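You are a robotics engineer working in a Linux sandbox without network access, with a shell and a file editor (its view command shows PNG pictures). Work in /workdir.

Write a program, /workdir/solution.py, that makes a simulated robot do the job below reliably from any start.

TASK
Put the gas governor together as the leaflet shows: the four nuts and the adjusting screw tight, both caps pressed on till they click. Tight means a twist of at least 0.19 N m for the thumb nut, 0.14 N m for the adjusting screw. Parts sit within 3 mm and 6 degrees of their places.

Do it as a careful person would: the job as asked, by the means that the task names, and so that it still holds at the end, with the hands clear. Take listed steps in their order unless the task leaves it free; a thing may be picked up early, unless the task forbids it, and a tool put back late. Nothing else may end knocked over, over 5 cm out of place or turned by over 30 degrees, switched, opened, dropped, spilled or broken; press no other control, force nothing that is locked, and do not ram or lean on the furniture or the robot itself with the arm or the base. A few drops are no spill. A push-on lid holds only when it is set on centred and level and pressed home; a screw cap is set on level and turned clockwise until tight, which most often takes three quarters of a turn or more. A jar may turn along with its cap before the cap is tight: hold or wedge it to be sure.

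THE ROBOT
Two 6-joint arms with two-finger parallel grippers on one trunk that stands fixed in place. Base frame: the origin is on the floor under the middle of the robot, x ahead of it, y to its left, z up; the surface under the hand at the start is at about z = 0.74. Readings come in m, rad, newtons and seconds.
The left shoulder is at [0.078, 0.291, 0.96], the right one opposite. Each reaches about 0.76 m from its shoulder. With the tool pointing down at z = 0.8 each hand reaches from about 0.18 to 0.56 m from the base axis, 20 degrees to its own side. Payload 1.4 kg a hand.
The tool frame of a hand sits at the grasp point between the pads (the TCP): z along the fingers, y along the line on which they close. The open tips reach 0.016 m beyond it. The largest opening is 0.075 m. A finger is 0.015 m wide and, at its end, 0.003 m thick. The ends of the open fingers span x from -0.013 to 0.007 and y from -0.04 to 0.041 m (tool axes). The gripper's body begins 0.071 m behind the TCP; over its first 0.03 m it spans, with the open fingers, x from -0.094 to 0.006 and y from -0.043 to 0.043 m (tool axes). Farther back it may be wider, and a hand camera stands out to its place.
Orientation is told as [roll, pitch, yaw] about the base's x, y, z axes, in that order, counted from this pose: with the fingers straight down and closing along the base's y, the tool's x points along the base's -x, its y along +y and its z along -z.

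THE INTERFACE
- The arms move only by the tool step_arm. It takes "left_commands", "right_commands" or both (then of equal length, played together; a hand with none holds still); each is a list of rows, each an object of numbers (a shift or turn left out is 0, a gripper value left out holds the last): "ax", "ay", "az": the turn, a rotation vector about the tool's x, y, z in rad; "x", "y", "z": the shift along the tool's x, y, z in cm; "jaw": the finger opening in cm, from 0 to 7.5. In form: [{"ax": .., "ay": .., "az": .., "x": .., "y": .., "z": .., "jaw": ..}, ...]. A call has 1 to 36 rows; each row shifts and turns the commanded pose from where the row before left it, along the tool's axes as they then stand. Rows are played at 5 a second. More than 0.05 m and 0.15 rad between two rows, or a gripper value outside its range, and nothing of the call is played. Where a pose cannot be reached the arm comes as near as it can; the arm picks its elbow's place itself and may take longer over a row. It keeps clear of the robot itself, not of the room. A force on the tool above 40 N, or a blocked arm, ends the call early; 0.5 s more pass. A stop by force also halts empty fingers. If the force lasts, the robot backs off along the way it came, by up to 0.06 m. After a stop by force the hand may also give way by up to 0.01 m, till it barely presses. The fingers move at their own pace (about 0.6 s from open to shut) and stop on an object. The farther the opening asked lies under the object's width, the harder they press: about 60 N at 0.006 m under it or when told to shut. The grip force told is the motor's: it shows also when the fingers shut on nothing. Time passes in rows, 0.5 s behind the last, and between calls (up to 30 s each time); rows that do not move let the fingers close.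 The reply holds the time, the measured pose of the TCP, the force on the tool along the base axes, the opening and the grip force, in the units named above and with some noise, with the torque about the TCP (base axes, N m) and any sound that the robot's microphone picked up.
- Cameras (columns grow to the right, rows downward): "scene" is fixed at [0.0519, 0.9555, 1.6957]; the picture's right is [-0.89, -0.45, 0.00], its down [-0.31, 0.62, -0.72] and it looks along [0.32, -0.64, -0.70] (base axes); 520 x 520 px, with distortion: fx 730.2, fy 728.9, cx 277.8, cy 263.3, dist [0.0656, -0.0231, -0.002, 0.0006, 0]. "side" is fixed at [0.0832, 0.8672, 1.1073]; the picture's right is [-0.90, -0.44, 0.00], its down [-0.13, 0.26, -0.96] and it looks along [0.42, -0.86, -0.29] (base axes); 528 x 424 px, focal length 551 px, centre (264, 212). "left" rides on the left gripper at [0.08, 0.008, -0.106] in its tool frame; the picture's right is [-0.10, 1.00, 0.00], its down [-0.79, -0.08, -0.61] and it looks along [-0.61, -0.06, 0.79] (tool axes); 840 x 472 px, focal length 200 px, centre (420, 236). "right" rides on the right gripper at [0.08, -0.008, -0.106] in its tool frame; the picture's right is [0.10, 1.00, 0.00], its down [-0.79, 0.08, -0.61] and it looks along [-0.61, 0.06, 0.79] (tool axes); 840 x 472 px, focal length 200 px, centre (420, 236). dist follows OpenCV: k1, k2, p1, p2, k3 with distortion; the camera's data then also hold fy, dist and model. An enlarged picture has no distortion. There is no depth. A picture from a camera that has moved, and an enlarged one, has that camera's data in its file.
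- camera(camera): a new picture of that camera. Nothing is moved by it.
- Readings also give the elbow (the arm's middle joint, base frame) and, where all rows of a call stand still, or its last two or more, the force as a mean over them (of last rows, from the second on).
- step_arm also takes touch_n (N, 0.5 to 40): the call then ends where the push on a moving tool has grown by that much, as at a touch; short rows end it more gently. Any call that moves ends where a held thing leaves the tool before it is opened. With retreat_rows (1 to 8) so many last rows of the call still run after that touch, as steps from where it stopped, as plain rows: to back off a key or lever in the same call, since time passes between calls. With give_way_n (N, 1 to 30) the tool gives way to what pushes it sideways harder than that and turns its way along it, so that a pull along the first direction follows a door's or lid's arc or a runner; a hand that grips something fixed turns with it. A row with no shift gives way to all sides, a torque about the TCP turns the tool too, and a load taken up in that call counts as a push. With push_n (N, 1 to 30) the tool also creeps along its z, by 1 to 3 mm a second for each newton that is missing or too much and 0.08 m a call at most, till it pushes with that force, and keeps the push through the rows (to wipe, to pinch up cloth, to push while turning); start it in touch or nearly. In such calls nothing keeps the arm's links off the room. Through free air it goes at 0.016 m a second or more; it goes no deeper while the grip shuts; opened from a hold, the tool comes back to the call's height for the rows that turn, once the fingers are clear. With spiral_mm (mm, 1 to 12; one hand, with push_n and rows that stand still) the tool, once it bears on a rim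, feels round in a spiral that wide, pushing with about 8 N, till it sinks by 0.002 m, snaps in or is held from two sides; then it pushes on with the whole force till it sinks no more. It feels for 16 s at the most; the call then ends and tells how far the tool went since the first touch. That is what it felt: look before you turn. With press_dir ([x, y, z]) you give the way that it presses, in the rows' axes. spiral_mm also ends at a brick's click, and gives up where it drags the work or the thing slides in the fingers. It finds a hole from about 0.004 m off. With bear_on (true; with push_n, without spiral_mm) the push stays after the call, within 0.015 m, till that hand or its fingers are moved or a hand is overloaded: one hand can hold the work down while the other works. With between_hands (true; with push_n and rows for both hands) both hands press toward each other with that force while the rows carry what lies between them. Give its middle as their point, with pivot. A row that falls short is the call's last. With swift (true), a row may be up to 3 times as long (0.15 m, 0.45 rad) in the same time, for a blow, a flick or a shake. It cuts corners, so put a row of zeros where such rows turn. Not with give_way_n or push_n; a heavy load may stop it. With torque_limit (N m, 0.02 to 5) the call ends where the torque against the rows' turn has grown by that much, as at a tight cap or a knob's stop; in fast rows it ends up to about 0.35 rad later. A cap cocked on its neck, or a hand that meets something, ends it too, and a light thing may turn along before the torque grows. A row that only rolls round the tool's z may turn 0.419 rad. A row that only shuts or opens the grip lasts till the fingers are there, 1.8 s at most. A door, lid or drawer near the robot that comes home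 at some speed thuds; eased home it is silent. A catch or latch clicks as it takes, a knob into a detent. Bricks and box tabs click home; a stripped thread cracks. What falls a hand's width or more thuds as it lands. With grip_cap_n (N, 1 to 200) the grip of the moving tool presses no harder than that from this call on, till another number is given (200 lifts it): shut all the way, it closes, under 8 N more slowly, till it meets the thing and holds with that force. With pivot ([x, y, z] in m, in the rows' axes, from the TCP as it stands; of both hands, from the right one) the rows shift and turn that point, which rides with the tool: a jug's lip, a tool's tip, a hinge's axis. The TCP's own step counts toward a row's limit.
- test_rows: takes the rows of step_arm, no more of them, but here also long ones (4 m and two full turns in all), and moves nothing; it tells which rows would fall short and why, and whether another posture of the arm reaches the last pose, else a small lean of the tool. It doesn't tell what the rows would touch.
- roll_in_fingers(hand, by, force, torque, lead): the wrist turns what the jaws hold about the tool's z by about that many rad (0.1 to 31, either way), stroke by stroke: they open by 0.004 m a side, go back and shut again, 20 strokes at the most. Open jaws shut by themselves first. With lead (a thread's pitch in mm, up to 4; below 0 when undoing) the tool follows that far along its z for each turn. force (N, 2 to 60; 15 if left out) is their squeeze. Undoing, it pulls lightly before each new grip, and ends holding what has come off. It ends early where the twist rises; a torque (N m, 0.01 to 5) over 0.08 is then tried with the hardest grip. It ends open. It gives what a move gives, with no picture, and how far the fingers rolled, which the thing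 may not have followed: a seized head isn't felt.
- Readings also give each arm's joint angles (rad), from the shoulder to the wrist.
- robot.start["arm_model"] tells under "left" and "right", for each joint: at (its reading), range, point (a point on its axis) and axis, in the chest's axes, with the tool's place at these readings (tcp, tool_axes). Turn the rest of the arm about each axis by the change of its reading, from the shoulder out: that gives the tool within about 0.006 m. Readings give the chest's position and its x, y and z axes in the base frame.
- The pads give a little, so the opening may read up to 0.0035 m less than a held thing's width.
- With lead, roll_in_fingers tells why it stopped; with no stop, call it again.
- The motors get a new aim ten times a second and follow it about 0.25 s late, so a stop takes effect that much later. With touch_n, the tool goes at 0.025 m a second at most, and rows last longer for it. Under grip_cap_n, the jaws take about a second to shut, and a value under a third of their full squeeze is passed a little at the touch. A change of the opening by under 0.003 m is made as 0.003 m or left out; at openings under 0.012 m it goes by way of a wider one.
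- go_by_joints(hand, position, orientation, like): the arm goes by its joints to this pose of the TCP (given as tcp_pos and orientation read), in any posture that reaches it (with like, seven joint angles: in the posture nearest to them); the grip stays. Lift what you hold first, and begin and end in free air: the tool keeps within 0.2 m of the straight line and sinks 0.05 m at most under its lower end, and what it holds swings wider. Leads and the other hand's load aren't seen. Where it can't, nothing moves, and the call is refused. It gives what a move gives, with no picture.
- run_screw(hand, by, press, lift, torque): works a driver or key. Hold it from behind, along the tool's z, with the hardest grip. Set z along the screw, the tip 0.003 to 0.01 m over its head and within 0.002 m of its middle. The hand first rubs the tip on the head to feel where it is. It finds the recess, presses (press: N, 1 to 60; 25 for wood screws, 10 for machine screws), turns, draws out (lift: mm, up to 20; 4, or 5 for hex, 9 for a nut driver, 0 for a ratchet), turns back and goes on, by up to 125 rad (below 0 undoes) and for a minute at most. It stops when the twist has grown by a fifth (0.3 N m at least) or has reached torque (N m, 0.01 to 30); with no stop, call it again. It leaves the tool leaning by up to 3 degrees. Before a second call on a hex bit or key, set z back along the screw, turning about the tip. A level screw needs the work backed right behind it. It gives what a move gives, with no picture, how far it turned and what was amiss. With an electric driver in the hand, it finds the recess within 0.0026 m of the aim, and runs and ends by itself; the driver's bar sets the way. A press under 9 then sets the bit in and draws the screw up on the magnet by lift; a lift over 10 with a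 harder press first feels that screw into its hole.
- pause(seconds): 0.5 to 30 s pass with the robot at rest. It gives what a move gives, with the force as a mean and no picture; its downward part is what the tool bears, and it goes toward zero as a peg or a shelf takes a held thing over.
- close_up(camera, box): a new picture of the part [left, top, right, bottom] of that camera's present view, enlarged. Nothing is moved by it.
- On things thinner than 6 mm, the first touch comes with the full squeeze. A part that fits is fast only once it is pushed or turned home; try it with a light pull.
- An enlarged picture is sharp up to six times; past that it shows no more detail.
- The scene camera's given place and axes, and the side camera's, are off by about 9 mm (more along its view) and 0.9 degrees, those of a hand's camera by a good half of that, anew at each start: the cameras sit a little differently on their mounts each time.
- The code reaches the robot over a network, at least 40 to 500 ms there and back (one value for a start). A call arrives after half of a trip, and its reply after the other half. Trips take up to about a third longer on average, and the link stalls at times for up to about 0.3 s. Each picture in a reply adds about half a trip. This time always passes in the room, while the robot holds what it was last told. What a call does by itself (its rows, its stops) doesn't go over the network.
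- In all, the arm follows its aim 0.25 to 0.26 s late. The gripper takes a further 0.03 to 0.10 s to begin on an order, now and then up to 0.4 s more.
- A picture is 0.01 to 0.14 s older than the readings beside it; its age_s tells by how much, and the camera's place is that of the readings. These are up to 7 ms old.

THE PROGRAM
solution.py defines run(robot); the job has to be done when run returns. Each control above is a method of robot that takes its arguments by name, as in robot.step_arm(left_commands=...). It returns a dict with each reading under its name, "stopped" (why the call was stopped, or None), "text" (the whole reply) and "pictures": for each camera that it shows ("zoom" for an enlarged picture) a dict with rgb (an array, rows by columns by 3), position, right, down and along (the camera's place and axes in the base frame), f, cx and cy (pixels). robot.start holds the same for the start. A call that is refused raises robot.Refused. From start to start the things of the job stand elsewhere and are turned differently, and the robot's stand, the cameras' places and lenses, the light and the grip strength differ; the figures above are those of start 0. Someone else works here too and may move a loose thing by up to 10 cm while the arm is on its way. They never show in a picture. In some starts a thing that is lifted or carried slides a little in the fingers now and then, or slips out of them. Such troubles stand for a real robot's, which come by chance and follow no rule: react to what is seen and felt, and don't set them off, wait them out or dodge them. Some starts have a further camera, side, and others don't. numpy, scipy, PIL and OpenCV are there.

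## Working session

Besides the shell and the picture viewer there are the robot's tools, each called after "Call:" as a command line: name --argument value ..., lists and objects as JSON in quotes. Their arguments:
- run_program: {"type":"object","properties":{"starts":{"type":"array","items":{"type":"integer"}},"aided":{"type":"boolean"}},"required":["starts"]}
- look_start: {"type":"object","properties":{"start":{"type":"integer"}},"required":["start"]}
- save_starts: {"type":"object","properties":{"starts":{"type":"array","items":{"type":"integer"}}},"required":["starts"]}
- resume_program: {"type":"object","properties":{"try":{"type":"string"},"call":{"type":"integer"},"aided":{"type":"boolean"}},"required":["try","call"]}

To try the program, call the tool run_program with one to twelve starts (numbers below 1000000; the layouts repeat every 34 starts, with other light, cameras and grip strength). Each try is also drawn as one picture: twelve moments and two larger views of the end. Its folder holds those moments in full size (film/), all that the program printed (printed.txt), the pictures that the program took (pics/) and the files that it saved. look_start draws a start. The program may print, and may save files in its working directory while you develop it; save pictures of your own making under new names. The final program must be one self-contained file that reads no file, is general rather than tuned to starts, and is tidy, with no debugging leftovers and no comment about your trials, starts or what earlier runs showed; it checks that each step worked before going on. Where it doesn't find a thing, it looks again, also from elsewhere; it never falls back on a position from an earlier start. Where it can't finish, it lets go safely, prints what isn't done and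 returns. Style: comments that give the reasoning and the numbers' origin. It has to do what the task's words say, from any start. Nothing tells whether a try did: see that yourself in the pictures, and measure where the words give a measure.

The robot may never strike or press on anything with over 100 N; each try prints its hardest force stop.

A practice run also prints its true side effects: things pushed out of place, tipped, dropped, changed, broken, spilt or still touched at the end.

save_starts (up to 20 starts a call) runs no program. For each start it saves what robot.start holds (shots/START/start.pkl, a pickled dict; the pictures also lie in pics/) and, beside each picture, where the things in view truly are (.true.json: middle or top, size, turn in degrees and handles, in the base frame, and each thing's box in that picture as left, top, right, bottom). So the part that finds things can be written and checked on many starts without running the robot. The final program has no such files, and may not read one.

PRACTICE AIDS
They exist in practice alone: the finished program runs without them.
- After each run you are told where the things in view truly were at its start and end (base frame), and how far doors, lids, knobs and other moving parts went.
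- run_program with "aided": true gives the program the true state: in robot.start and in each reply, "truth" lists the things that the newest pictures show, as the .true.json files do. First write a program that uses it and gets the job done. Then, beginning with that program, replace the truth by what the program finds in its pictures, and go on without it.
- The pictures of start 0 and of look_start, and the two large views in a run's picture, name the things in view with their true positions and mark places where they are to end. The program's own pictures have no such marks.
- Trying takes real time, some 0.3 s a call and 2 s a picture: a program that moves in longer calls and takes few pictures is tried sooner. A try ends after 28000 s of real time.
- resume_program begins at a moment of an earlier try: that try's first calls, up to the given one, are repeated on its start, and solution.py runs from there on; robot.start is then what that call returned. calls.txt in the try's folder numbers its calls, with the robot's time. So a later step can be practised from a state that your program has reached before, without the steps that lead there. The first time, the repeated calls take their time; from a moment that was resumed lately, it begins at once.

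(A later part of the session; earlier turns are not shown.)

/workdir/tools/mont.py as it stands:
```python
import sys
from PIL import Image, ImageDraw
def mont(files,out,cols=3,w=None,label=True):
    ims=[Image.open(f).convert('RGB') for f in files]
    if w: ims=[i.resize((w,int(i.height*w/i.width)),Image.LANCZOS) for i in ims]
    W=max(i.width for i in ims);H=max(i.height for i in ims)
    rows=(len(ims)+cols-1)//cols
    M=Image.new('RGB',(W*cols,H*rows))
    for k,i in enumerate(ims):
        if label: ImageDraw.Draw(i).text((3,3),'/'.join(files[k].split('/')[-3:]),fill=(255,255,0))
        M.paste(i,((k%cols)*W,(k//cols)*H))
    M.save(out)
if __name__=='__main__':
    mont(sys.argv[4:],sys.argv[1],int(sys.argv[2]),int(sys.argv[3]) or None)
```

```bash
cd /workdir; sed -n 272,358p src/60_handling.py; sed -n 1,250p src/80_assembly.py
```

```text
        if arm.opening > grasp.width + 4:
            self.move(arm, arm.pose.raised(grasp.rise), stride=8)
            raise Lost(thing, 'or something near it stopped the fingers')
        arm.grasp, grasp.grip = grasp, arm.pose.inv() @ thing.pose
        self.bench.things.remove(thing)
        self.move(arm, arm.pose.raised(12), stride=4)
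        self.inspect(arm)

    def release(self, arm, gap=4.0):
        """Opens a little and draws the fingers straight up, clear of the thing."""
        grasp, arm.grasp = arm.grasp, None
        arm.jaws(max(grasp.width + 2 * gap, 15))
        self.move(arm, arm.drawn_in(arm.pose.raised(grasp.rise)), stride=8)

    def set_down(self, arm, place):
        grasp, thing = arm.grasp, arm.held
        self.travel(arm, self.above(arm, grasp.pose(place)))
        self.glance(arm)
        self.inspect(arm)
        self.move(arm, grasp.pose(place).raised(14))
        arm.settle(grasp.pose(place).raised(8), 1.5)
        self.lower(arm, grasp.pose(place).raised(-12), 9 if thing is self.bench.body else 4)
        thing.pose = thing.settled(arm.pose @ grasp.grip)
        self.bench.things.append(thing)
        self.release(arm)
        self.observe(arm, thing)

    @contextmanager
    def keeping_free(self, stand_in):
        """Meanwhile nothing is set down where this thing would stand."""
        self.reserved.append(stand_in)
        try:
            yield
        finally:
            self.reserved.pop()

    def free_place(self, grasp, takers, strict, ignored=()):
        """Where a thing, held in this way, can be set down: best, or if `strict` only, where one of
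        `takers` gets it from above, some 350 mm from its base. None if there is no place."""
        arm, thing = grasp.arm, grasp.thing
        heading = heading_of(grasp.pose(grasp.posture))
        least = 3 if thing.toppled else 7  # room for the hand, which has to come near the bench to right a thing
        things = self.bench.others(thing, *ignored) + self.reserved
        posts = np.vstack([other.posts for other in things] + [np.zeros(4)])
        spots = np.mgrid[245:640:15, -560:560:15].reshape(2, -1).T.astype(float)
        free = (np.linalg.norm(spots[:, None] - posts[:, :2], axis=2) - posts[:, 2]).min(1)
        free = np.minimum(free, self.bench.on_mat[Plan.cells(spots)]) - thing.shape.radius
        reach = np.min([abs(np.linalg.norm(spots - taker.base, axis=1) - 355) for taker in takers], 0)
        stretch = np.linalg.norm(spots - arm.base, axis=1) - 450
        cost = (4 * np.maximum(45 - free, 0) + 3 * np.maximum(reach - 70, 0) + 3 * np.maximum(stretch, 0)
                + 0.2 * np.linalg.norm(spots - thing.pose.t[:2], axis=1))
        good = (free > 16) & (stretch < 170) & (reach < (125 if strict else 250))
        for spot in spots[good][np.argsort(cost[good])][:250]:
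            for turn in (0, 0.4, -0.4, 0.8, -0.8, 1.3, -1.3):
                place = standing(spot, arm.bearing(spot) + turn - heading) @ grasp.posture
                if self.room(arm, grasp.pose(place), grasp.width + 8, grasp.rise, things) > least:
                    # The place is only known to some mm, so the taker needs room to spare.
                    there = Thing(thing.name, thing.settled(place))
                    if not strict or any(way.room > least + 1 for way in
                                         self.onward_grasps(there, takers, things, BEND + 0.15)):
                        return place
                    if not there.toppled:  # an upright one is as good or bad at any turn
                        break
        return None

    def shift(self, thing, takers, strict):
        """Brings a thing to a free place, with the hand tilted if need be. Returns whether there was a way."""
        return self.carry(self.grasps(thing, self.arms, TILTS, self.bench.others(thing), 0.0), takers, strict)

    def places(self, grasps, takers, strict, ignored=()):
        """Yields the best of these grasps for each arm and tilt, with a free place, if there is one."""
        best = {(grasp.arm, grasp.tilt): grasp for grasp in reversed(grasps)}
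        for grasp in sorted(best.values(), key=lambda grasp: -grasp.score):
            place = self.free_place(grasp, takers, strict, ignored)
            if place:
                yield grasp, place

    def carry(self, grasps, takers, strict):
        """Moves a thing by one of these grasps, unless it would end much as it is. Returns whether it did."""
        for grasp, place in self.places(grasps, takers, strict):
            change = grasp.thing.pose.inv() @ place
            if strict or np.linalg.norm(change.t) > 30 or change.lean > 0.5:
                say('shift', grasp.thing.name, grasp.thing.pose.t[:2], place.t[:2], round(math.degrees(grasp.thing.pose.lean)), round(math.degrees(place.lean)), grasp.arm.name, round(math.degrees(grasp.tilt)))  #DBG
                self.pick(grasp)
                self.set_down(grasp.arm, place)
                return True
        return False


# ---------------------------------------------------------------- putting it together

class Step:
    """A part and its place in the governor. Heights are those of its foot, in the body's frame: `entry`
    where it could first touch, `rest` where it is let go, `seat` where it ends."""

    def __init__(self, name, entry, rest, seat, at=(0, 0), turns=0, tips=None, twist=0.0):
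        self.name, self.shape, self.width = name, SHAPES[name], HOLDS[name][0]
        self.entry, self.rest, self.seat, self.at = entry, rest, seat, at
        self.thread, self.twist = 2 * math.pi * turns, twist  # the turn till it seats, and the twist to end with
        self.tips = tips or rest + HOLDS[name][1]  # how low the fingertips get
        self.headings = 32 if name == RUBBER else 10 if turns else 2  # the hand's choice, 3 degrees apart
        self.placed = False
        self.turned = 0.0

    @property
    def height(self):
        """Where the placed part should be by now."""
        return np.interp(self.turned, [0, self.thread], [self.rest, self.seat]) if self.thread else self.seat


def leaflet():
    """The steps in the leaflet's order; the nuts go crosswise, so that the diaphragm is clamped evenly.
    The twists are the task's plus 0.11 N m, twice the friction in the wrist's reading."""
    return [Step('filter ring', 38, 23, 12),  # the fingers do not fit into the bore; it drops the last bit
            Step('valve spindle', 45, 12, 12), Step('diaphragm', 70, 70, 46), Step('spring', 65.5, 60, 60),
            Step('spring button', 98, 93, 93), Step('cover', 108, 48, 48),
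            *[Step('thumb nut', 70, 60, 54, STUDS[k], turns=6, tips=59.5, twist=0.30) for k in (0, 2, 1, 3)],
            Step('adjusting screw', 118.5, 113, 108, turns=3, tips=125.5, twist=0.25),
            Step('test point cap', 54, 46, 43, NIPPLE), Step('dust cap', 133, 114, 111)]


# The tightest fits leave 0.6 mm of play, and the pictures may be off by as much or twice that. These are
# the sideways aims of three rounds, each after a fresh look.
PECKS = [[(0, 0)] + [radius * about_z(start + k * 2 * math.pi / n)[:2, 0] for k in range(n)]
         for radius, start, n in ((0.8, 0, 5), (1.5, 0, 8), (1.1, 0.5, 7))]


def sides(swing):
    """The middle of a run of headings, and one to either side."""
    return [swing[k * len(swing) // 4] for k in (2, 1, 3)]


class Assembler(Surveyor):
    def __init__(self, robot):
        super().__init__(robot)
        self.steps = leaflet()  # those still to do
        self.built = self.bench.body.shape  # the governor as the finished steps left it

    # where to work

    def hand_at(self, step, heading, tips, site=None):
        return Pose((site or self.bench.body.pose) @ [*step.at, tips + Gripper.TIP], pointing_down(heading))

    def hover(self, arm, step, heading):
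        return arm.drawn_in(self.hand_at(step, heading, step.rest + step.shape.height + 14))

    def swing(self, arm, step, site=None):
        """The longest run of headings, clockwise, at which this hand has room for a step."""
        site = site or self.bench.body.pose
        # Off the middle, the hand's back has to miss the cover's tube.
        things = [Thing('cover', site.raised(48))] if any(step.at) else []
        longest = run = []
        for heading in arm.bearing(site.t) + np.radians(np.arange(126, -127, -3)):
            pose = self.hand_at(step, heading, step.tips, site)
            room = self.room(arm, pose, step.width + 8, step.entry - step.rest + 10, things)
            run = run + [heading] if room > 3.5 else []
            longest = max(longest, run, key=len)
        return longest

    def workers(self, step):
        """The arms that can do a step, each with its swing. A cramped one is left out if the other is not."""
        swings = {arm: self.swing(arm, step) for arm in self.arms}
        most = max(map(len, swings.values()))
        if most <= step.headings / 2:
            raise Trouble(f'no hand has room to fit the {step.name}')
        least = max(min(step.headings, most - 1), 0.4 * most if any(step.at) else 0)
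        return {arm: swing for arm, swing in swings.items() if len(swing) > least}

    def suits(self, site, spare):
        """Whether all steps can be done there, with `spare` more headings than they should have."""
        return all(any(len(self.swing(arm, step, site)) > step.headings + spare for arm in self.arms)
                   for step in reversed(self.steps))

    def sites(self):
        """Likely poses for the governor, each with the things that stand in the way. Those that take
        the fewest things moved or passed from arm to arm come first."""
        body, bench = self.bench.body, self.bench
        parts = bench.others(body)
        places = np.array([part.pose.t[:2] for part in parts]).reshape(-1, 2)
        radii = np.array([part.shape.radius for part in parts])
        found = []
        for spot in np.mgrid[300:460:12, -500:501:12].reshape(2, -1).T.astype(float):
            near = [arm for arm in self.arms if arm.distance(spot) < 435]
            if bench.on_mat[Plan.cells(spot)] < 85 or bench.unblocked[Plan.cells(spot)] < 165:
                continue
            far = np.all([np.linalg.norm(places - arm.base, axis=1) > 470 for arm in near], 0)
            # An arm cannot turn a nut that points straight at it. So a side faces the arm that works
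            # alone, or the middle between the two; the nipple faces neither.
            facings = [arm.bearing(spot) for arm in near if 300 < arm.distance(spot) < 395] + [0.0] * (len(near) > 1)
            for yaw in [facing + k * math.pi / 2 for facing in facings for k in (0, 1, -1)]:
                posts = Thing('body', standing(spot, yaw)).posts
                if (standing(spot, yaw) @ np.insert(STUDS, 2, 0, 1))[:, 0].min() < BEAM + 95:
                    continue
                gaps = (np.linalg.norm(places[:, None] - posts[:, :2], axis=2) - posts[:, 2]).min(1) - radii
                cost = ((far | (gaps < 24)).sum() + np.clip(45 - gaps, 0, 21).sum() / 60
                        + np.linalg.norm(spot - body.pose.t[:2]) / 300)
                found.append((cost, standing(spot, yaw), [part for part, gap in zip(parts, gaps) if gap < 24]))
        return [site[1:] for site in sorted(found, key=lambda site: site[0])]

    def arrange(self):
        """Takes one step toward a better site: moves a part out of its way, or else the body onto it.
        Returns whether there was any such step."""
        body = self.bench.body
        grasps = self.grasps(body, self.arms, TILTS, self.bench.others(body), 0.0)[:40]
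        fast = set()  # parts for which no other place was found
        for site, in_the_way in self.sites():
            things = self.bench.others(body, *in_the_way)
            grasp = next((grasp for grasp in grasps if fast.isdisjoint(in_the_way)
                          and self.room(grasp.arm, grasp.pose(site), grasp.width + 8, grasp.rise, things) > 7), None)
            if grasp and self.suits(site, 4):
                say('site', site.t, round(math.degrees(site.yaw)), grasp.arm.name, round(math.degrees(grasp.tilt)), round(grasp.width), [t.name for t in in_the_way])  #DBG
                if not in_the_way:
                    self.pick(grasp)
                    self.set_down(grasp.arm, site)
                    return True
                with self.keeping_free(Thing('body', site)):
                    if self.shift(in_the_way[0], [min(self.arms, key=lambda arm: arm.distance(site.t))], False):
                        return True
                fast.add(in_the_way[0])
        return self.shift(body, self.arms, True) or self.free(body)

    # setting parts in

    def note(self, step, placed):
        step.placed = placed
        self.bench.body.shape = self.built.plus(step.shape, (*step.at, step.height)) if placed else self.built

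    def set_in(self, arm, step, heading):
        """Lowers the held part to where it rests in the governor, and lets go."""
        body, grasp = self.bench.body, arm.grasp

        def tool(height):
            yaw = heading - heading_of(grasp.grip.inv())
            if step.shape.symmetry:
                yaw += wrap(body.pose.yaw - yaw, step.shape.symmetry)
            return grasp.pose(Pose(body.pose @ [*step.at, height], about_z(yaw)))

        # A square part hides most of the governor, which is then first measured from 110 mm to the side.
        aside = np.zeros(3)
        if step.shape.symmetry:
            aside = max((110 * side * tool(0).R[:, 1] for side in (1, -1)),
                        key=lambda shift: min(arm.margin(tool(step.entry + 8).moved(shift)), 0.1) + shift[0] / 5000)
        for misses in PECKS:
            self.travel(arm, self.above(arm, tool(step.entry + 8).moved(aside)))
            self.inspect(arm)
            for _ in range(4):  # each fit is held back a little by the last height
                if self.observe(arm, body) < (1 if step.shape.symmetry else 5):
                    break
            self.travel(arm, tool(step.entry + 10))
            self.inspect(arm)
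            for _ in range(3):
                arm.settle(tool(step.entry + 7), 0.7)
                if (self.glimpse(arm, body) if step.shape.symmetry else self.observe(arm, body, 6)) < 0.7:
                    break
            if step.name == RUBBER:
                return self.lay_on_studs(arm, step, tool(step.rest))
            if self.peck(arm, step, tool(step.rest), misses):
                self.note(step, True)
                return self.release(arm, 3)
            self.move(arm, tool(step.entry + 10), stride=4)
        raise Trouble(f'the {step.name} does not go in')

    def sink(self, arm, pose):
        """Goes straight down toward a pose in calls of 2 mm, each of which makes up for the joints' sideways
        lag so far. Three that get nowhere mean a touch of about 5 N. Returns how high above it the tool ends."""
        heights = [arm.pose.t[2] - pose.t[2]]
        while heights[-1] > 0.7 and (len(heights) < 5 or heights[-4] - heights[-1] > 1.5):
            arm.line(pose.raised(heights[-1] - 2), touch_n=5)
            heights.append(arm.pose.t[2] - pose.t[2])
            say('  sink', arm.pose.t - pose.t, arm.reading('wrist_force'), (arm.link.reply['stopped'] or '')[:0] + '!' * bool(arm.link.reply['stopped']))  #DBG
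        return heights[-1]

    def peck(self, arm, step, goal, misses):
        """Tries to sink the held part to its rest, aiming off by each of `misses` in turn and lifting it
        in between. Heights are known to 3 mm; a part that is caught stays higher by the depth of its fit."""
        for miss in misses:
            aim = goal.moved([*miss, 0])
            arm.settle(aim.raised(arm.pose.t[2] - goal.t[2] + (4 if any(miss) else 0)))
            high = self.sink(arm, aim.raised(-2)) - 2
            say('ends', step.name, arm.pose.t - goal.t, np.array(miss))  #DBG
            self.feel(arm)
            if high < min(0.6 * (step.entry - step.rest), 6):
                return True
        return False

    def lay_on_studs(self, arm, step, pose):
        """Even the lightest grip narrows the diaphragm too much for the studs. So it is laid on their tips,
        4 mm off, and then slid on."""
        heading = heading_of(pose)
        start = pose.moved(4 * about_z(heading)[:, 0])
        arm.settle(start.raised(4))
        self.feel(arm)
        self.sink(arm, start.raised(-1))
        part, arm.grasp = arm.held, None
        part.pose = self.bench.body.pose.raised(STUD_TOP)
        self.bench.things.append(part)
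        # Let go all at once, it would still be narrow enough to tip.
        arm.play([arm.opening + 3.2] + [arm.read] * 4 + [step.width + 12])
        check(self, step)  #DBG
        for _ in range(4):
            self.move(arm, self.hand_at(step, heading_of(arm.pose), step.rest + 30), stride=8)
            arm.settle(self.hover(arm, step, heading), 1.5)
            self.observe(arm, self.bench.body, 6)
            fit = self.sight_square(arm, step, [Pose([0, 0, STUD_TOP])], 0.01)
            if fit.support < 0.45:
                break
            self.slide_on(arm, step, heading, fit.pose.t - self.bench.body.pose.t)
        self.bench.things.remove(part)
        self.note(step, True)

    def slide_on(self, arm, step, heading, offset):
        """The flat pads push the diaphragm's hub only the way they close. They first centre it sideways, and
        after a quarter turn take it past the middle, where its four holes meet the studs together."""
        ahead, left, _ = about_z(heading).T
        along = offset @ ahead
        cage = self.hand_at(step, heading, step.rest + 8)
        # The rubber and the arm give by 1 mm before it slides.
        arm.settle(cage.moved(along * ahead - np.clip(offset @ left / 2, -1, 1) * left), stride=6)
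        arm.play([step.width + 0.5, arm.read, step.width + 12], grip_cap_n=10)
        check(self, step)  #DBG
        cage = self.hand_at(step, heading - math.pi / 2, step.rest + 8)
        arm.settle(cage.moved(along * ahead), 0.8)
        arm.jaws(step.width + 3)
        arm.settle(cage.moved(-math.copysign(6, along) * ahead), 1.2, stride=1.2)
        arm.jaws(step.width + 12)
        check(self, step)  #DBG

    def press(self, arm, step, heading, force):
        """Pushes on the middle of a part's top with the shut fingertips. Returns how high over its seat
        that leaves it. The arm gives by up to 1 mm for each newton, so it is sent that much deeper."""
        top, deeper = step.shape.height, 2 + force
        arm.jaws(0, grip_cap_n=10)
        arm.settle(self.hand_at(step, heading, step.rest + top + 6), 0.7)
        high = self.lower(arm, self.hand_at(step, heading, step.seat + top - deeper), force) - deeper
        say('pressed', step.name, force, round(high, 1))  #DBG
        self.move(arm, self.hover(arm, step, heading), stride=12)
        arm.jaws(step.width + 8)
```

```bash
cd /workdir; sed -n 250,500p src/80_assembly.py; ls runs/063_start30 runs/063_start30/film; tail -120 runs/063_start30/log.txt | cut -c1-170
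```

```text
        arm.jaws(step.width + 8)
        return high

    # checking

    def sight(self, arm, step):
        """The best fit of a placed part, at any height from its seat to where it enters."""
        body, shape = self.bench.body, step.shape
        self.observe(arm, body, 10)
        view = arm.look(body.pose @ [*step.at, step.seat + shape.height / 2], shape.size + 12)
        others = [(self.built, body.pose)]
        fits = [refine(view, shape, body.pose @ Pose([*step.at, height]), [0.8, 0.8, 3, 0.05, 0.05, 0.02], others,
                       reach=1.2) for height in np.arange(step.seat, step.entry + 2, 2.0)]
        fit = max(fits, key=lambda fit: fit.support * (fit.shown > 20))
        log('sight', step.name, fit, np.r_[(body.pose.inv() @ fit.pose).t, step.height, math.degrees(fit.pose.lean)], view, [(shape, fit.pose, others)])  #DBG
        return fit

    def sight_square(self, arm, step, poses, doubt):
        """The best fit of a square part near these poses in the body's frame; it may lean by `doubt` more."""
        body, shape = self.bench.body, step.shape
        view = arm.look(body.pose @ [0, 0, STUD_TOP], shape.size + 15)
        sigmas = [4, 4, 40 * doubt, doubt, doubt, 0.1]
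        fit = max((locate(view, shape, body.pose @ pose, 15, sigmas, yaws=shape.yaws(0.15), level=True)
                   for pose in poses), key=lambda fit: fit.support)
        log('caught', step.name, fit, np.r_[(body.pose.inv() @ fit.pose).t, math.degrees(fit.pose.lean)], view, [(shape, fit.pose)])  #DBG
        return fit

    def seated(self, step, pose):
        pose = self.bench.body.pose.inv() @ pose
        return pose.t[2] < step.height + 3.5 and pose.lean < 0.1

    def search_governor(self, step):
        """Looks from three sides for a missing part that may be caught on the governor, or even in its place."""
        arm, swing = max(self.workers(step).items(), key=lambda worker: len(worker[1]))
        # A square part lies on its seat, on the studs' tips, or on both: 24 mm over 88 mm is 0.27 rad.
        poses = [Pose([0, 0, step.seat]), Pose([0, 0, STUD_TOP])] + [
            Pose([0, 0, (step.seat + STUD_TOP) / 2], rotation(about_z(k * math.pi / 4) @ [0.27, 0, 0]))
            for k in range(8)]
        fits = []
        for heading in sides(swing):
            self.travel(arm, self.above(arm, self.hand_at(step, heading, step.entry + step.shape.height + 14)), 75)
            fits.append(self.sight_square(arm, step, poses, 0.06) if step.shape.symmetry else self.sight(arm, step))
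            if fits[-1].support > 0.55:
                break
        fit = max(fits, key=lambda fit: fit.support)
        if fit.support > 0.45:
            part = next(thing for thing in self.bench.missing() if thing.name == step.name)
            part.pose = fit.pose
            if self.seated(step, fit.pose):
                self.bench.things.remove(part)
                self.note(step, True)

    def misplaced(self, arm, step, swing):
        """Looks at a placed part, from up to three sides. Returns its pose if no picture shows it where
        it should be and one shows it higher; if it shows in none, what the fingers felt stands."""
        check(self, step)  #DBG
        wrong = None
        for heading in [None] + sides(swing)[1:]:
            if heading is not None:
                self.move(arm, self.hover(arm, step, heading))
            fit = self.sight(arm, step)
            if fit.support > 0.35:
                if self.seated(step, fit.pose):
                    return None
                wrong = fit.pose
        return wrong

    def take_back(self, step, pose):
        """Makes a badly placed part a loose thing again, so that the step starts over. With no pose, it is
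        looked for."""
        self.note(step, False)
        self.bench.things.append(Thing(step.name, pose))
        raise Trouble(f'the {step.name} does not sit right')

    # threads

    def turn(self, arm, rows, **options):
        reply = arm.play(rows, **options)
        if reply['stopped']:
            raise Trouble('the hand was stopped while it turned')
        return reply[f'{arm.name}_moment'][2]

    def reach_for(self, arm, step, heading):
        """Brings the open fingers round a nut or the screw, wherever the turning has left the governor."""
        self.note(step, True)
        self.observe(arm, self.bench.body, 6)
        if arm.settle(self.hand_at(step, heading, step.tips), 0.7, stride=6)['stopped']:
            raise Trouble(f'the fingers were stopped on their way to the {step.name}')

    def run_down(self, arm, step, swing):
        """Spins a nut or the screw down, as many turns as its thread is long. The grip is so light that
        the pads slip before the governor does."""
        arm.jaws(step.width + 8, grip_cap_n=18)
        while step.turned < step.thread:
            self.reach_for(arm, step, swing[0])
            rows, start, turned = [], step.turned, step.turned
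            while turned < min(step.thread, start + 12):
                angle = min(swing[0] - swing[-1], step.thread - turned + 0.1)
                path = [arm.as_read(self.hand_at(step, heading, step.tips))
                        for heading in np.linspace(swing[0], swing[0] - angle, math.ceil(angle / 0.4) + 1)]
                # The arm lags by a row, so each way ends with a row that stands still.
                stroke = [step.width - 2.5, *path[1:], path[-1], step.width + 8, *path[-2::-1], path[0]]
                if len(rows + stroke) > 36:
                    self.turn(arm, rows, swift=True)
                    rows, step.turned = [], turned
                rows += stroke
                turned += angle - 0.035  # less the wrist's play
            self.turn(arm, rows, swift=True)
            step.turned = turned

    def tighten(self, arm, step, swing):
        """Turns on in steps of 0.1 rad with the hardest grip until the wrist feels the twist, for a turn at
        most. The hand aims 8 mm low, which presses the governor onto the mat so that it does not turn along."""
        headings = np.arange(swing[0], max(swing[-1], swing[0] - 1.6) - 0.01, -0.1)
        for _ in range(math.ceil(7 / (headings[0] - headings[-1]))):
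            self.reach_for(arm, step, swing[0])
            arm.jaws(0, grip_cap_n=200)
            if abs(arm.opening - step.width) > 4:
                raise Trouble(f'the {step.name} is not between the fingers')
            path = [arm.as_read(self.hand_at(step, heading, step.tips - 8)) for heading in headings]
            self.turn(arm, [path[0]] * 4)
            twists = [0.0]
            for before, after in zip(path, path[1:]):
                twists.append(self.turn(arm, [after] * 4, origin=before))
                # The reading has 0.05 N m of noise, so the one before has to bear it out, unless it is far over.
                tight = twists[-1] > step.twist + (0 if twists[-2] > step.twist - 0.1 else 0.1)
                if tight:
                    break
            say('twists', np.array(twists))  #DBG
            arm.play([after.raised(8)] * 3, opening=step.width + 8, origin=after)
            if tight:
                return True
        return False

    def screw_down(self, arm, step, swing):
        self.move(arm, self.hover(arm, step, swing[0]))
        try:
            self.run_down(arm, step, swing)
            check(self, step)  #DBG
            tight = self.tighten(arm, step, swing)
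        finally:
            arm.jaws(step.width + 8)
        self.move(arm, self.hover(arm, step, heading_of(arm.pose)), stride=8)
        if not tight:
            step.turned = step.thread / 2
            raise Trouble(f'the {step.name} does not get tight')
        if self.misplaced(arm, step, swing):
            raise Trouble(f'the {step.name} jams before it is down')

    # the job

    def parts_for(self, step):
        return [thing for thing in self.bench.others() if thing.name == step.name]

    def ready(self, step):
        held = any(arm.grasp and arm.held.name == step.name for arm in self.arms)
        return bool(self.bench.body.pose and (step.placed or held or self.parts_for(step)))

    def do(self, step):
        swings = self.workers(step)
        if step.placed:
            arm = max(swings, key=lambda arm: len(swings[arm]))
        else:
            part = min(self.parts_for(step), key=lambda part: min(arm.distance(part.pose.t) for arm in swings))
            arm = self.fetch(part, list(swings))
        swing = swings[arm]
        heading = sides(swing)[0]
        if step.placed:
            self.travel(arm, self.above(arm, self.hover(arm, step, heading)), step.width + 8)
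            self.observe(arm, self.bench.body)
            self.move(arm, self.hover(arm, step, heading))
        else:
            self.link.heard = ''
            self.set_in(arm, step, heading + (math.pi / 4 if step.name == RUBBER else 0))
        if step.name == RUBBER:
            # Caught on the studs, its hub stays 11 mm high or more; without it, the spindle is 9.5 mm lower.
            high = self.press(arm, step, heading, 5)
            if not -4.5 < high < 5.5:
                self.take_back(step, None)
        if step.name.endswith('cap'):
            for force in (10, 16, 24):
                self.press(arm, step, heading, force)
                if 'snap' in self.link.heard:
                    break
            else:
                self.take_back(step, self.sight(arm, step).pose)
        wrong = not step.turned and self.misplaced(arm, step, swing)
        if wrong:
            self.take_back(step, wrong)
        if step.thread:
            self.screw_down(arm, step, swing)
        self.note(step, True)
        self.built = self.bench.body.shape

    def assemble(self):
        """Works through the steps. After trouble it takes stock and tries again, five times for each step."""
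        self.calibrate()
        troubles = 0
        while self.steps:
            step = self.steps[0]
            try:
                for swerve in (0, 0.2, -0.2) if troubles or not self.ready(step) else ():
                    if self.bench.missing():
                        self.survey(swerve)
                        check_survey(self)  #DBG
                    if self.bench.body.pose and not self.ready(step) and troubles:
                        self.search_governor(step)
                self.empty_hands()
                if not self.ready(step):
                    troubles = math.inf
                    raise Trouble('not found: ' + ', '.join(thing.name for thing in self.bench.missing()))
                dump(self)  #DBG
                # Only the bare body can be lifted.
                for _ in range(10 if self.bench.body.shape is SHAPES['body'] else 0):
                    if self.suits(self.bench.body.pose, 2) or not self.arrange():
                        break
                    dump(self)  #DBG
                say('STEP', step.name, self.link.reply['time_s'])  #DBG
                self.do(step)
                self.steps, troubles = self.steps[1:], 0
            except Trouble as trouble:
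                say('TROUBLE', trouble, self.link.reply['time_s'])  #DBG
                troubles += 1
                if troubles > 5:
                    raise

    def leave(self):
        """Stands whatever is still in the fingers on the bench, and takes both hands clear."""
        for _ in range(3):
            try:
                self.empty_hands()
                for arm in sorted(self.arms, key=lambda arm: arm is not self.active):
                    self.park(arm)
                return
            except Trouble as trouble:
                print(f'While clearing the hands: {trouble}.')


def run(robot):
    assembler = Assembler(robot)
    try:
        assembler.assemble()
    except Trouble as trouble:
        print(f'Stopped: {trouble}.')
    except Exception as error:  # a picture or reading that makes no sense must not leave a part in the air
        print(f'Stopped by {error!r}.')
    assembler.leave()
    left = ', '.join(step.name for step in assembler.steps)
    print(f'Not done: {left}.' if left else 'The governor is put together.')
runs/063_start30:
calls.txt
dbg
film
film.png
log.txt
pics
printed.txt
solution.py
state

runs/063_start30/film:
00_0s.png
01_81s.png
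02_169s.png
03_422s.png
04_716s.png
05_978s.png
06_1338s.png
07_1845s.png
08_2388s.png
09_2942s.png
10_3435s.png
11_3915s.png
  sink [-0.29 -0.33 12.16] [ 0.60 -0.40  1.60] !
  sink [-0.46 -0.07 12.20] [1.70 0.10 1.50] !
  sink [-0.49 -0.63 12.17] [0.90 0.10 1.00] !
ends thumb nut [ 1.01 -0.63 10.17] [1.50 0.00]
  sink [-0.73 -0.13 13.76] [ 0.20 -0.70 -0.40] 
  sink [ 0.75 -0.50 12.42] [-0.40 -0.20 -0.50] 
  sink [ 0.56 -0.42 12.24] [-0.20  0.10  0.20] !
  sink [ 0.56 -0.71 12.24] [0.30 0.90 1.20] !
  sink [ 0.37 -0.12 11.74] [-1.00  1.00  6.00] 
ends thumb nut [1.43 0.94 9.74] [1.06 1.06]
  sink [-0.27 -0.46 14.33] [ 0.60  0.90 -0.70] 
  sink [ 0.24  0.13 12.75] [0.20 0.40 0.40] 
  sink [ 0.33 -0.07 12.05] [ 0.10 -0.10  0.40] !
  sink [ 0.24 -0.27 12.06] [-0.70  0.90  0.00] !
  sink [ 0.23 -0.47 12.06] [0.00 0.10 0.40] !
ends thumb nut [ 0.23  1.03 10.06] [0.00 1.50]
  sink [-0.61  0.48 13.70] [ 1.20 -0.90 -0.30] 
  sink [-0.42 -0.31 12.92] [-0.30  0.30 -0.10] 
  sink [ 0.30  0.57 12.26] [0.10 0.40 1.20] !
  sink [-0.02 -0.12 12.22] [ 0.40 -0.10  1.80] !
ends thumb nut [-1.08  0.94 10.22] [-1.06  1.06]
  sink [ 0.43  0.63 15.14] [ 0.80 -0.40  0.40] 
  sink [ 0.70 -0.94 13.84] [-1.10  0.90  0.20] 
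  sink [-0.19 -0.44 12.14] [-0.60 -0.10  1.90] 
  sink [-0.18  0.05 11.75] [-0.60  0.30  5.40] 
  sink [-0.17 -0.66 12.08] [0.10 0.00 2.70] !
  sink [-0.18 -0.45 11.67] [-1.40 -0.60  4.00] 
ends thumb nut [-1.68 -0.45  9.67] [-1.50  0.00]
  sink [ 0.26  0.03 14.15] [0.50 0.40 0.30] 
  sink [-0.85 -0.76 12.32] [1.80 0.90 1.50] 
  sink [-0.94 -0.07 12.22] [1.00 0.30 2.00] !
  sink [-1.05 -0.76 12.23] [1.20 0.30 0.90] !
  sink [-0.94 -0.66 12.14] [0.90 0.00 1.90] !
ends thumb nut [-2.00 -1.72 10.14] [-1.06 -1.06]
  sink [-0.60  0.17 14.04] [-1.20 -0.50  0.00] 
  sink [ 0.30  0.37 12.45] [ 0.50 -0.30 -0.40] 
  sink [ 0.29 -0.01 12.24] [ 0.20 -0.10  1.30] !
  sink [ 0.29 -0.32 11.95] [0.60 0.60 6.40] 
  sink [ 0.20 -0.52 12.16] [-0.10  0.50  2.40] !
ends thumb nut [ 0.20 -2.02 10.16] [-0.00 -1.50]
  sink [-0.37  0.15 14.81] [ 1.80  0.00 -0.30] 
  sink [-0.46  0.24 12.66] [-0.90 -0.80 -0.70] 
  sink [-0.25 -0.28 12.28] [-0.30 -0.50 -0.40] !
  sink [-0.16 -0.67 12.38] [1.20 0.20 0.70] !
  sink [-0.26 -0.87 12.37] [-0.20 -0.90  0.80] !
ends thumb nut [ 0.80 -1.93 10.37] [ 1.06 -1.06]
#298 inspect thumb nut 0.66/121 [-0.09  0.05 -0.02 -0.17 -0.34  0.00]
#299 observe body 0.57/920 [ 0.15 -0.18  0.47  0.03]
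#300 inspect thumb nut 0.64/121 [ 0.16  0.00 -0.18  0.01  0.22 -0.00]
#301 observe body 0.51/747 [-0.30 -1.74 -0.01 -0.15]
#302 observe body 0.53/733 [-0.02  0.66 -0.42  0.23]
  sink [ 0.68  0.88 16.71] [-1.10  0.40 -0.10] 
  sink [-1.04 -0.49 14.17] [ 1.00 -0.10  0.20] 
  sink [ 0.97  0.19 12.71] [-1.30  0.10 -0.40] 
  sink [ 0.87 -0.01 12.61] [-0.30 -0.30  0.30] !
  sink [ 0.56 -0.60 12.32] [-0.20  0.30 -0.20] !
  sink [ 0.58 -0.21 12.32] [-0.80  0.30  0.50] !
ends thumb nut [ 0.58 -0.21 10.32] [0 0]
  sink [-0.18  0.15 15.90] [-0.20  0.20  0.30] 
  sink [-0.18  0.15 13.51] [-0.90  0.40  0.50] 
  sink [ 0.01 -0.43 12.13] [-2.10  0.40  2.60] 
  sink [-0.20 -0.83 12.42] [-0.20  0.70  1.00] !
  sink [-0.40 -0.73 12.52] [-1.90  0.40 -0.10] !
ends thumb nut [ 0.57 -0.20 10.52] [0.97 0.53]
  sink [ 0.20 -0.01 15.00] [-1.40  1.30 -0.30] 
  sink [ 0.10  0.38 12.71] [1.00 0.00 0.40] 
  sink [-0.11 -0.40 12.51] [-0.20 -0.20  1.90] !
  sink [-0.10  0.19 12.31] [0.60 0.20 1.50] !
  sink [-0.11 -0.69 12.31] [0.90 0.80 2.80] !
ends thumb nut [ 0.08  0.39 10.31] [0.19 1.08]
  sink [-0.10 -0.43 14.80] [ 0.40 -0.20  0.60] 
  sink [ 0.82  0.25 12.20] [0.40 0.70 1.40] 
  sink [ 0.61 -0.25 12.40] [-1.40 -0.20  0.50] !
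  sink [ 0.42  0.15 12.40] [-0.50  1.00  0.40] !
  sink [ 0.31 -0.44 12.30] [0.50 0.20 1.80] !
ends thumb nut [-0.42  0.38 10.30] [-0.73  0.82]
  sink [ 0.38  0.44 14.50] [-1.20 -1.30 -0.60] 
  sink [ 0.45 -0.82 12.36] [-1.90  0.40  0.40] 
  sink [ 0.28  0.24 12.49] [0.10 0.40 0.90] !
  sink [ 0.25 -1.03 11.99] [-1.00  1.20  3.60] 
  sink [ 0.36 -0.94 12.29] [-0.40 -0.60  2.10] !
ends thumb nut [-0.74 -1.00 10.29] [-1.10 -0.06]
  sink [-0.69 -0.00 13.92] [-1.70  0.00 -0.70] 
  sink [ 0.39 -0.18 12.18] [-1.50  0.60  1.90] 
  sink [ 0.29 -0.08 12.38] [1.70 0.70 1.30] !
  sink [ 0.28 -0.28 12.38] [1.60 1.50 1.40] !
  sink [ 0.29 -0.08 12.38] [-0.30  0.50  1.60] !
ends thumb nut [-0.35 -0.97 10.38] [-0.64 -0.89]
  sink [-0.05 -0.13 15.29] [-0.20  0.00  1.20] 
  sink [-0.04  0.36 13.80] [-0.20 -0.30  1.20] 
  sink [ 0.26  0.27 12.41] [-0.20  0.00  1.90] !
  sink [ 0.16 -0.04 12.42] [-1.30 -0.50  0.00] !
  sink [ 0.16  0.07 12.41] [ 0.40 -0.10  0.40] !
ends thumb nut [ 0.46 -0.99 10.41] [ 0.30 -1.06]
  sink [-1.16 -0.36 15.00] [-0.50  1.00  0.00] 
  sink [-0.04  0.31 12.92] [-0.80  0.00  0.90] 
  sink [ 0.15 -0.17 12.42] [1.10 0.40 2.20] !
  sink [ 0.05 -0.17 12.42] [ 0.90 -1.20  1.80] !
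  sink [ 0.05 -0.37 12.42] [ 0.90 -1.00  1.20] !
ends thumb nut [ 1.06 -0.80 10.42] [ 1.01 -0.43]
TROUBLE the thumb nut does not go in 3895.5
FAILED Trouble('the thumb nut does not go in') 3895.5 real 3996
Traceback (most recent call last):
  File "solution.py", line 2146, in run
    try: H.assemble();say('DONE',H.link.reply['time_s'],'real',round(_time.time()-t0))
         ~~~~~~~~~~^^
  File "solution.py", line 2043, in assemble
    self.do(step)
    ~~~~~~~^^^^^^
  File "solution.py", line 1998, in do
    self.set_in(arm, step, heading + (math.pi / 4 if step.name == RUBBER else 0))
    ~~~~~~~~~~~^^^^^^^^^^^^^^^^^^^^^^^^^^^^^^^^^^^^^^^^^^^^^^^^^^^^^^^^^^^^^^^^^^
  File "solution.py", line 1749, in set_in
    raise Trouble(f'the {step.name} does not go in')
<run_path>.Trouble: the thumb nut does not go in

#303 inspect thumb nut 0.68/121 [-0.31 -0.10  0.61  0.15  0.02  0.00]
t3907 l lower p [289.03 473.89 756.78] F [-0.20 -0.20  0.40] w22.8 g30 stopped in row 9 (left hand): the force on the tool changed 
t3908 l lower p [289.03 473.89 756.68] F [-0.30 -0.60 -0.20] w22.8 g30 stopped in row 3 (left hand): the force on the tool changed 
#304 observe thumb nut 0.60/155 [-0.62  0.16 -1.98 -0.00]
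```

```bash
cd /workdir; grep -v '  sink' runs/063_start30/log.txt | grep -n -A110 -m1 'STEP thumb nut' | cut -c1-150 | head -10;  grep -v '  sink' runs/063_start30/log.txt | awk '/STEP thumb nut/{f=1} f' | grep -v '^ends' | cut -c1-150 | sed -n 1,130p
```

```text
241:STEP thumb nut 1227.3
242-#148 observe thumb nut 0.71/156 [-1.67 -6.91  5.98 -0.00]
243-#149 observe thumb nut 0.64/156 [-1.12 -0.58  1.69  0.00]
244-t1246 l lower p [243.18 -79.99 770.26] F [-0.30  0.20  1.30] w35.7 g0 
245-t1247 l lower p [243.20 -80.29 766.51] F [-0.60  0.70  0.70] w35.7 g0 
246-t1250 l shut p [243.70 -81.59 768.76] F [ 0.80 -2.70  0.90] w22.5 g30 
247-#150 inspect thumb nut 0.68/121 [-0.85  0.55  0.86  0.35 -0.62 -0.00]
248-  >> t1257 heard: thud
249-  STOP t1257 stopped in row 4 (left hand): the held thing left the tool; the commanded pose is now the measured one
250-TROUBLE the thumb nut is not in the fingers 1258.0
STEP thumb nut 1227.3
#148 observe thumb nut 0.71/156 [-1.67 -6.91  5.98 -0.00]
#149 observe thumb nut 0.64/156 [-1.12 -0.58  1.69  0.00]
t1246 l lower p [243.18 -79.99 770.26] F [-0.30  0.20  1.30] w35.7 g0 
t1247 l lower p [243.20 -80.29 766.51] F [-0.60  0.70  0.70] w35.7 g0 
t1250 l shut p [243.70 -81.59 768.76] F [ 0.80 -2.70  0.90] w22.5 g30 
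#150 inspect thumb nut 0.68/121 [-0.85  0.55  0.86  0.35 -0.62 -0.00]
  >> t1257 heard: thud
  STOP t1257 stopped in row 4 (left hand): the held thing left the tool; the commanded pose is now the measured one
TROUBLE the thumb nut is not in the fingers 1258.0
#151 examine thumb nut 0.82/138 [263.53 -31.28 750.99  90.45   0.33   0.82]
surveyed 1311.8 [('thumb nut', [548.0, -136.0]), ('thumb nut', [315.0, -94.0]), ('thumb nut', [381.0, -63.0]), ('adjusting screw', [466.0, -71.0]), ('
STEP thumb nut 1311.8
shift thumb nut [263.53 -31.28] [261.03 -26.42] 90 90 left -22
#152 observe thumb nut 0.42/131 [-5.59 -7.42  3.48 -1.23]
#153 observe thumb nut 0.42/131 [-5.56 -7.44  3.40 -1.24]
#154 observe thumb nut 0.45/142 [-0.62 -0.14  1.03 -0.03]
t1333 l lower p [252.20 -37.87 768.67] F [ 0.80 -1.50 -0.10] w31.5 g0 
t1334 l lower p [252.00 -38.07 767.77] F [-0.70  0.50  0.80] w31.5 g0 
t1336 l shut p [252.61 -37.39 766.59] F [-0.30  0.00 -0.40] w23.1 g31 
#155 inspect thumb nut 0.57/112 [-0.75  0.69 -0.11  0.29  1.55 -0.71]
#156 inspect thumb nut 0.53/113 [-0.69 -0.21  1.14  0.10  0.28 -0.25]
t1350 l lower p [260.92 -21.34 766.83] F [-0.70  2.40  0.70] w23.1 g30 stopped in row 6 (left hand): the force on the tool changed 
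t1352 l lower p [260.94 -21.84 766.97] F [-1.60  2.30 -0.40] w23.1 g31 stopped in row 3 (left hand): the force on the tool changed 
#157 observe thumb nut 0.50/140 [5.93 1.34 3.86 0.06]
shift thumb nut [267.72 -26.64] [261.43 -20.31] 90 13 left 46
#158 observe thumb nut 0.67/155 [ 1.51 -3.73  0.06  0.73]
#159 observe thumb nut 0.66/155 [-1.02 -0.76  0.28  0.14]
t1370 l lower p [265.22 -14.74 764.69] F [0.00 0.40 1.50] w36.0 g0 
t1372 l shut p [265.23 -13.76 764.17] F [ 0.90 -0.40  0.50] w22.5 g30 
#160 inspect thumb nut 0.69/123 [ 0.10  0.13 -0.26 -0.29  0.10 -0.28]
#161 inspect thumb nut 0.73/123 [ 0.26 -0.21 -0.48  0.73 -0.12  0.70]
t1387 l lower p [263.90 -20.97 765.03] F [ 2.90 -2.80  0.30] w22.5 g31 stopped in row 5 (left hand): the force on the tool changed 
t1388 l lower p [262.53 -19.81 764.47] F [-1.10  1.60  0.00] w22.5 g30 stopped in row 3 (left hand): the force on the tool changed 
#162 observe thumb nut 0.49/144 [ 0.57 -0.13  4.61  0.00]
#163 observe thumb nut 0.72/156 [ 2.74 -1.58 -0.29 -0.00]
#164 observe thumb nut 0.68/155 [0.53 0.38 0.58 0.00]
t1406 l lower p [263.02 -20.06 764.77] F [-0.70  1.70  0.10] w35.4 g0 
t1409 l shut p [263.02 -20.55 764.57] F [0.70 0.20 0.40] w22.8 g30 
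#165 inspect thumb nut 0.69/120 [-0.61  0.05  0.24 -0.32 -0.61 -0.00]
#166 inspect thumb nut 0.70/119 [-0.00  0.04  0.01 -0.20  0.09 -0.00]
#167 observe body 0.53/734 [-1.37  0.01 -1.07 -0.83]
#168 inspect thumb nut 0.75/119 [ 0.13 -0.03 -0.20  0.13  0.10  0.00]
#169 observe body 0.54/640 [ 0.53 -0.61 -0.12  0.25]
#170 observe body 0.55/638 [-0.19 -0.53  0.05 -0.08]
#171 observe body 0.52/793 [0.06 0.31 0.01 0.07]
#172 sight thumb nut 0.69/155 [39.04 38.92 59.60 60.00  0.88]
#173 observe body 0.55/766 [ 0.02 -0.56 -0.30 -0.29]
#174 observe body 0.56/746 [ 0.32  0.82 -0.05  0.01]
#175 observe body 0.56/748 [ 0.31  0.05 -0.51  0.09]
#176 observe body 0.54/746 [ 0.28 -0.05  0.21 -0.16]
twists [0.00 0.07 0.09 0.12 0.10 0.15 0.25 0.31]
#177 observe body 0.53/794 [-0.60 -0.28 -0.04 -0.17]
#178 sight thumb nut 0.68/151 [38.84 38.66 54.31 54.00  0.22]
STEP thumb nut 1567.8
#179 observe thumb nut 0.68/156 [-1.32 -5.65  5.38 -0.00]
#180 observe thumb nut 0.70/155 [-1.73 -1.20  0.67 -0.00]
t1586 l lower p [ 313.18 -101.09  767.68] F [0.10 0.30 0.80] w36.3 g0 
t1586 l lower p [ 312.30 -100.38  765.68] F [-0.80  1.30 -0.40] w36.3 g0 
t1592 l shut p [ 312.70 -101.17  765.97] F [ 1.80 -2.20  0.30] w22.8 g31 
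#181 inspect thumb nut 0.76/121 [-0.96 -1.00 -0.34  0.52  0.57 -0.00]
#182 inspect thumb nut 0.75/121 [ 0.14  0.13 -0.21 -0.50  0.05  0.01]
#183 observe body 0.51/814 [ 1.70 -2.07  1.94  0.17]
#184 inspect thumb nut 0.75/120 [ 0.07  0.04 -0.08 -0.15  0.11  0.00]
#185 observe body 0.51/728 [-0.03 -0.48 -0.10  0.07]
#186 observe body 0.51/898 [ 0.18 -1.54  0.12  0.02]
#187 sight thumb nut 0.80/155 [-38.89 -39.48  59.34  60.00   0.40]
#188 observe body 0.51/891 [-0.15  0.05 -0.43  0.07]
#189 observe body 0.49/860 [ 0.09 -0.62  0.19 -0.19]
#190 observe body 0.49/859 [ 0.07 -1.17 -0.28 -0.04]
#191 observe body 0.50/858 [-0.31 -0.75  0.20 -0.15]
#192 observe body 0.50/857 [-0.18 -0.74  0.14  0.04]
twists [0.00 0.08 0.11 0.15 0.23 0.26 0.35]
#193 observe body 0.51/918 [ 0.53 -1.48 -0.12  0.19]
#194 sight thumb nut 0.75/154 [-38.83 -39.75  53.59  54.00   0.34]
STEP thumb nut 1791.5
#195 observe thumb nut 0.76/156 [-1.18 -4.48  4.64  0.00]
#196 observe thumb nut 0.72/156 [-0.71 -0.85  0.50  0.00]
t1809 l lower p [379.05 -67.96 767.26] F [-1.50  2.60  0.40] w35.7 g0 
t1810 l lower p [378.86 -68.66 765.85] F [ 1.10 -3.10 -1.00] w35.7 g0 
t1815 l shut p [378.15 -67.06 764.07] F [-2.50  2.30  0.50] w22.8 g31 
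#197 inspect thumb nut 0.63/120 [-0.79 -0.56  6.72 -1.68 -0.01  0.00]
#198 inspect thumb nut 0.74/123 [ 0.34 -0.19  1.45  1.26 -0.41  0.01]
#199 observe body 0.58/956 [-1.00  1.14 -0.59 -0.45]
#200 inspect thumb nut 0.74/123 [-0.18 -0.14  0.19  0.50 -0.22  0.01]
#201 observe body 0.55/774 [-0.05  0.09 -0.58  0.05]
  STOP t1846 stopped in row 1 (left hand): the held thing left the tool; the commanded pose is now the measured one
TROUBLE the thumb nut is not in the fingers 1852.0
#202 examine dust cap 0.13/158 [738.78 -39.71 740.74   0.10   0.11   0.13]
surveyed 1906.0 [('thumb nut', [548.0, -136.0]), ('adjusting screw', [466.0, -71.0]), ('test point cap', [293.0, 110.0]), ('body', [396.0, 222.0]), ('
#203 examine thumb nut 0.13/149 [734.70 -20.52 740.09   0.04   0.12   0.13]
surveyed 1963.9 [('thumb nut', [548.0, -136.0]), ('adjusting screw', [466.0, -71.0]), ('test point cap', [293.0, 110.0]), ('body', [396.0, 222.0]), ('
#204 examine thumb nut 0.04/138 [217.36 380.65 752.68  90.01   0.03   0.04]
surveyed 2020.0 [('thumb nut', [548.0, -136.0]), ('adjusting screw', [466.0, -71.0]), ('test point cap', [293.0, 110.0]), ('body', [396.0, 222.0]), ('
STEP thumb nut 2020.0
shift thumb nut [ 548.01 -136.36] [320.00 -35.00] 0 0 right 37
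#205 observe thumb nut 0.63/139 [-2.38 -1.02  0.62  0.00]
#206 observe thumb nut 0.65/136 [-0.40 -0.62 -0.13  0.00]
t2038 r lower p [ 538.66 -138.83  760.52] F [0.00 0.50 0.20] w36.0 g0 
t2042 r shut p [ 538.77 -139.14  760.96] F [0.00 0.00 0.50] w22.5 g30 
#207 inspect thumb nut 0.71/108 [ 0.24 -0.94 -0.80  0.39  0.31 -0.30]
#208 inspect thumb nut 0.70/109 [ 0.02  0.03 -0.00 -0.10  0.13  0.07]
t2055 r lower p [315.83 -39.11 759.62] F [-0.20  0.40 -0.70] w22.5 g31 stopped in row 8 (right hand): the force on the tool changed
t2056 r lower p [317.03 -38.91 759.40] F [ 0.80  0.40 -0.20] w22.5 g30 stopped in row 3 (right hand): the force on the tool changed
#209 observe thumb nut 0.67/136 [ 0.82  0.92 -0.45  0.00]
#210 observe thumb nut 0.67/156 [ 2.10 -4.73  3.72 -0.00]
#211 observe thumb nut 0.66/156 [-0.24 -0.06  0.26  0.00]
t2078 l lower p [324.79 -38.64 764.31] F [-0.80  0.00 -0.20] w35.7 g0 
t2081 l shut p [324.28 -38.05 762.63] F [0.40 0.10 0.20] w22.8 g30 
#212 inspect thumb nut 0.70/123 [-1.45  0.02 -1.80  0.13 -0.04  0.00]
#213 inspect thumb nut 0.77/123 [ 0.08  0.12 -0.35 -0.32 -0.43 -0.00]
#214 observe body 0.58/930 [ 0.19 -0.89  0.26 -0.10]
#215 inspect thumb nut 0.73/123 [ 0.36  0.04 -0.42 -0.09  0.42 -0.00]
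#216 observe body 0.53/728 [-0.27  0.13 -0.63  0.29]
#217 inspect thumb nut 0.79/123 [-0.13  0.06  0.10 -0.20 -0.08  0.00]
#218 observe body 0.57/923 [-0.36 -0.51  0.59 -0.35]
#219 inspect thumb nut 0.76/123 [ 0.32  0.04 -0.36 -0.08  0.36 -0.01]
#220 observe body 0.53/712 [ 0.35 -0.06 -0.49  0.17]
#221 inspect thumb nut 0.78/123 [-0.28 -0.02  0.28  0.00  0.00 -0.00]
#222 observe body 0.57/917 [0.07 0.93 0.47 0.01]
#223 inspect thumb nut 0.75/123 [ 0.20  0.03 -0.20 -0.04  0.28 -0.00]
#224 observe body 0.53/723 [-0.43 -1.72 -0.78 -0.12]
#225 observe body 0.54/712 [0.09 0.11 0.31 0.11]
TROUBLE the thumb nut does not go in 2351.1
#226 examine dust cap 0.13/158 [738.13 -40.93 742.09   0.09   0.12   0.13]
surveyed 2405.9 [('adjusting screw', [466.0, -71.0]), ('test point cap', [293.0, 110.0]), ('body', [396.0, 221.0]), ('dust cap', [350.0, 56.0]), ('thu
#227 examine thumb nut 0.12/148 [725.57 -20.16 740.21   0.01   0.12   0.13]
surveyed 2463.3 [('adjusting screw', [466.0, -71.0]), ('test point cap', [293.0, 110.0]), ('body', [396.0, 221.0]), ('dust cap', [350.0, 56.0]), ('thu
#228 examine thumb nut 0.04/138 [218.22 359.28 752.67  90.06   0.04   0.04]
surveyed 2519.4 [('adjusting screw', [466.0, -71.0]), ('test point cap', [293.0, 110.0]), ('body', [396.0, 221.0]), ('dust cap', [350.0, 56.0]), ('thu
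```

```bash
cd /workdir; grep -v '  sink' runs/063_start30/log.txt | awk '/#201 observe/{f=1} f' | head -5; grep -B14 -A3 'STOP t1846' runs/063_start30/log.txt | cut -c1-150; ls runs/063_start30/dbg | sed -n 195,230p | tr '\n' ' '; cd runs/063_start30/dbg; python3 ../../../tools/mont.py /workdir/view/a.jpg 2 800 201.jpg 214.jpg 216.jpg 299.jpg
```

```text
#201 observe body 0.55/774 [-0.05  0.09 -0.58  0.05]
  STOP t1846 stopped in row 1 (left hand): the held thing left the tool; the commanded pose is now the measured one
ends thumb nut [-0.77 -0.39  1.36] [0 0]
TROUBLE the thumb nut is not in the fingers 1852.0
#202 examine dust cap 0.13/158 [738.78 -39.71 740.74   0.10   0.11   0.13]
t1810 l lower p [378.86 -68.66 765.85] F [ 1.10 -3.10 -1.00] w35.7 g0 
t1815 l shut p [378.15 -67.06 764.07] F [-2.50  2.30  0.50] w22.8 g31 
#197 inspect thumb nut 0.63/120 [-0.79 -0.56  6.72 -1.68 -0.01  0.00]
#198 inspect thumb nut 0.74/123 [ 0.34 -0.19  1.45  1.26 -0.41  0.01]
#199 observe body 0.58/956 [-1.00  1.14 -0.59 -0.45]
#200 inspect thumb nut 0.74/123 [-0.18 -0.14  0.19  0.50 -0.22  0.01]
#201 observe body 0.55/774 [-0.05  0.09 -0.58  0.05]
  sink [-0.50 -0.37 18.14] [ 1.60  1.30 -0.40] 
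  sink [-0.17 -0.01 16.30] [-1.90 -0.70 -0.20] 
  sink [ 0.13 -0.01 14.12] [-2.30  0.10 -0.50] 
  sink [ 0.02 -0.50 12.22] [-1.40 -0.40 -0.30] 
  sink [ 0.33 -0.01 11.62] [0.00 0.40 1.40] 
  sink [0.14 0.19 9.43] [-0.20 -0.30 -0.20] 
  sink [-0.06  0.09  6.97] [ 0.70 -0.80 -1.70] 
  STOP t1846 stopped in row 1 (left hand): the held thing left the tool; the commanded pose is now the measured one
  sink [-0.26 -0.01  6.68] [-1.60  0.60  0.60] !
  sink [-0.26 -0.11  5.18] [-0.70  0.30  1.60] 
  sink [-0.78 -0.48  3.45] [2.00 0.50 1.50] 
210.jpg 211.jpg 212.jpg 213.jpg 214.jpg 215.jpg 216.jpg 217.jpg 218.jpg 219.jpg 220.jpg 221.jpg 222.jpg 223.jpg 224.jpg 225.jpg 226.jpg 227.jpg 228.jpg 229.jpg 230.jpg 231.jpg 232.jpg 233.jpg 234.jpg 235.jpg 236.jpg 237.jpg 238.jpg 239.jpg 240.jpg 241.jpg 242.jpg 243.jpg 244.jpg 245.jpg 
```

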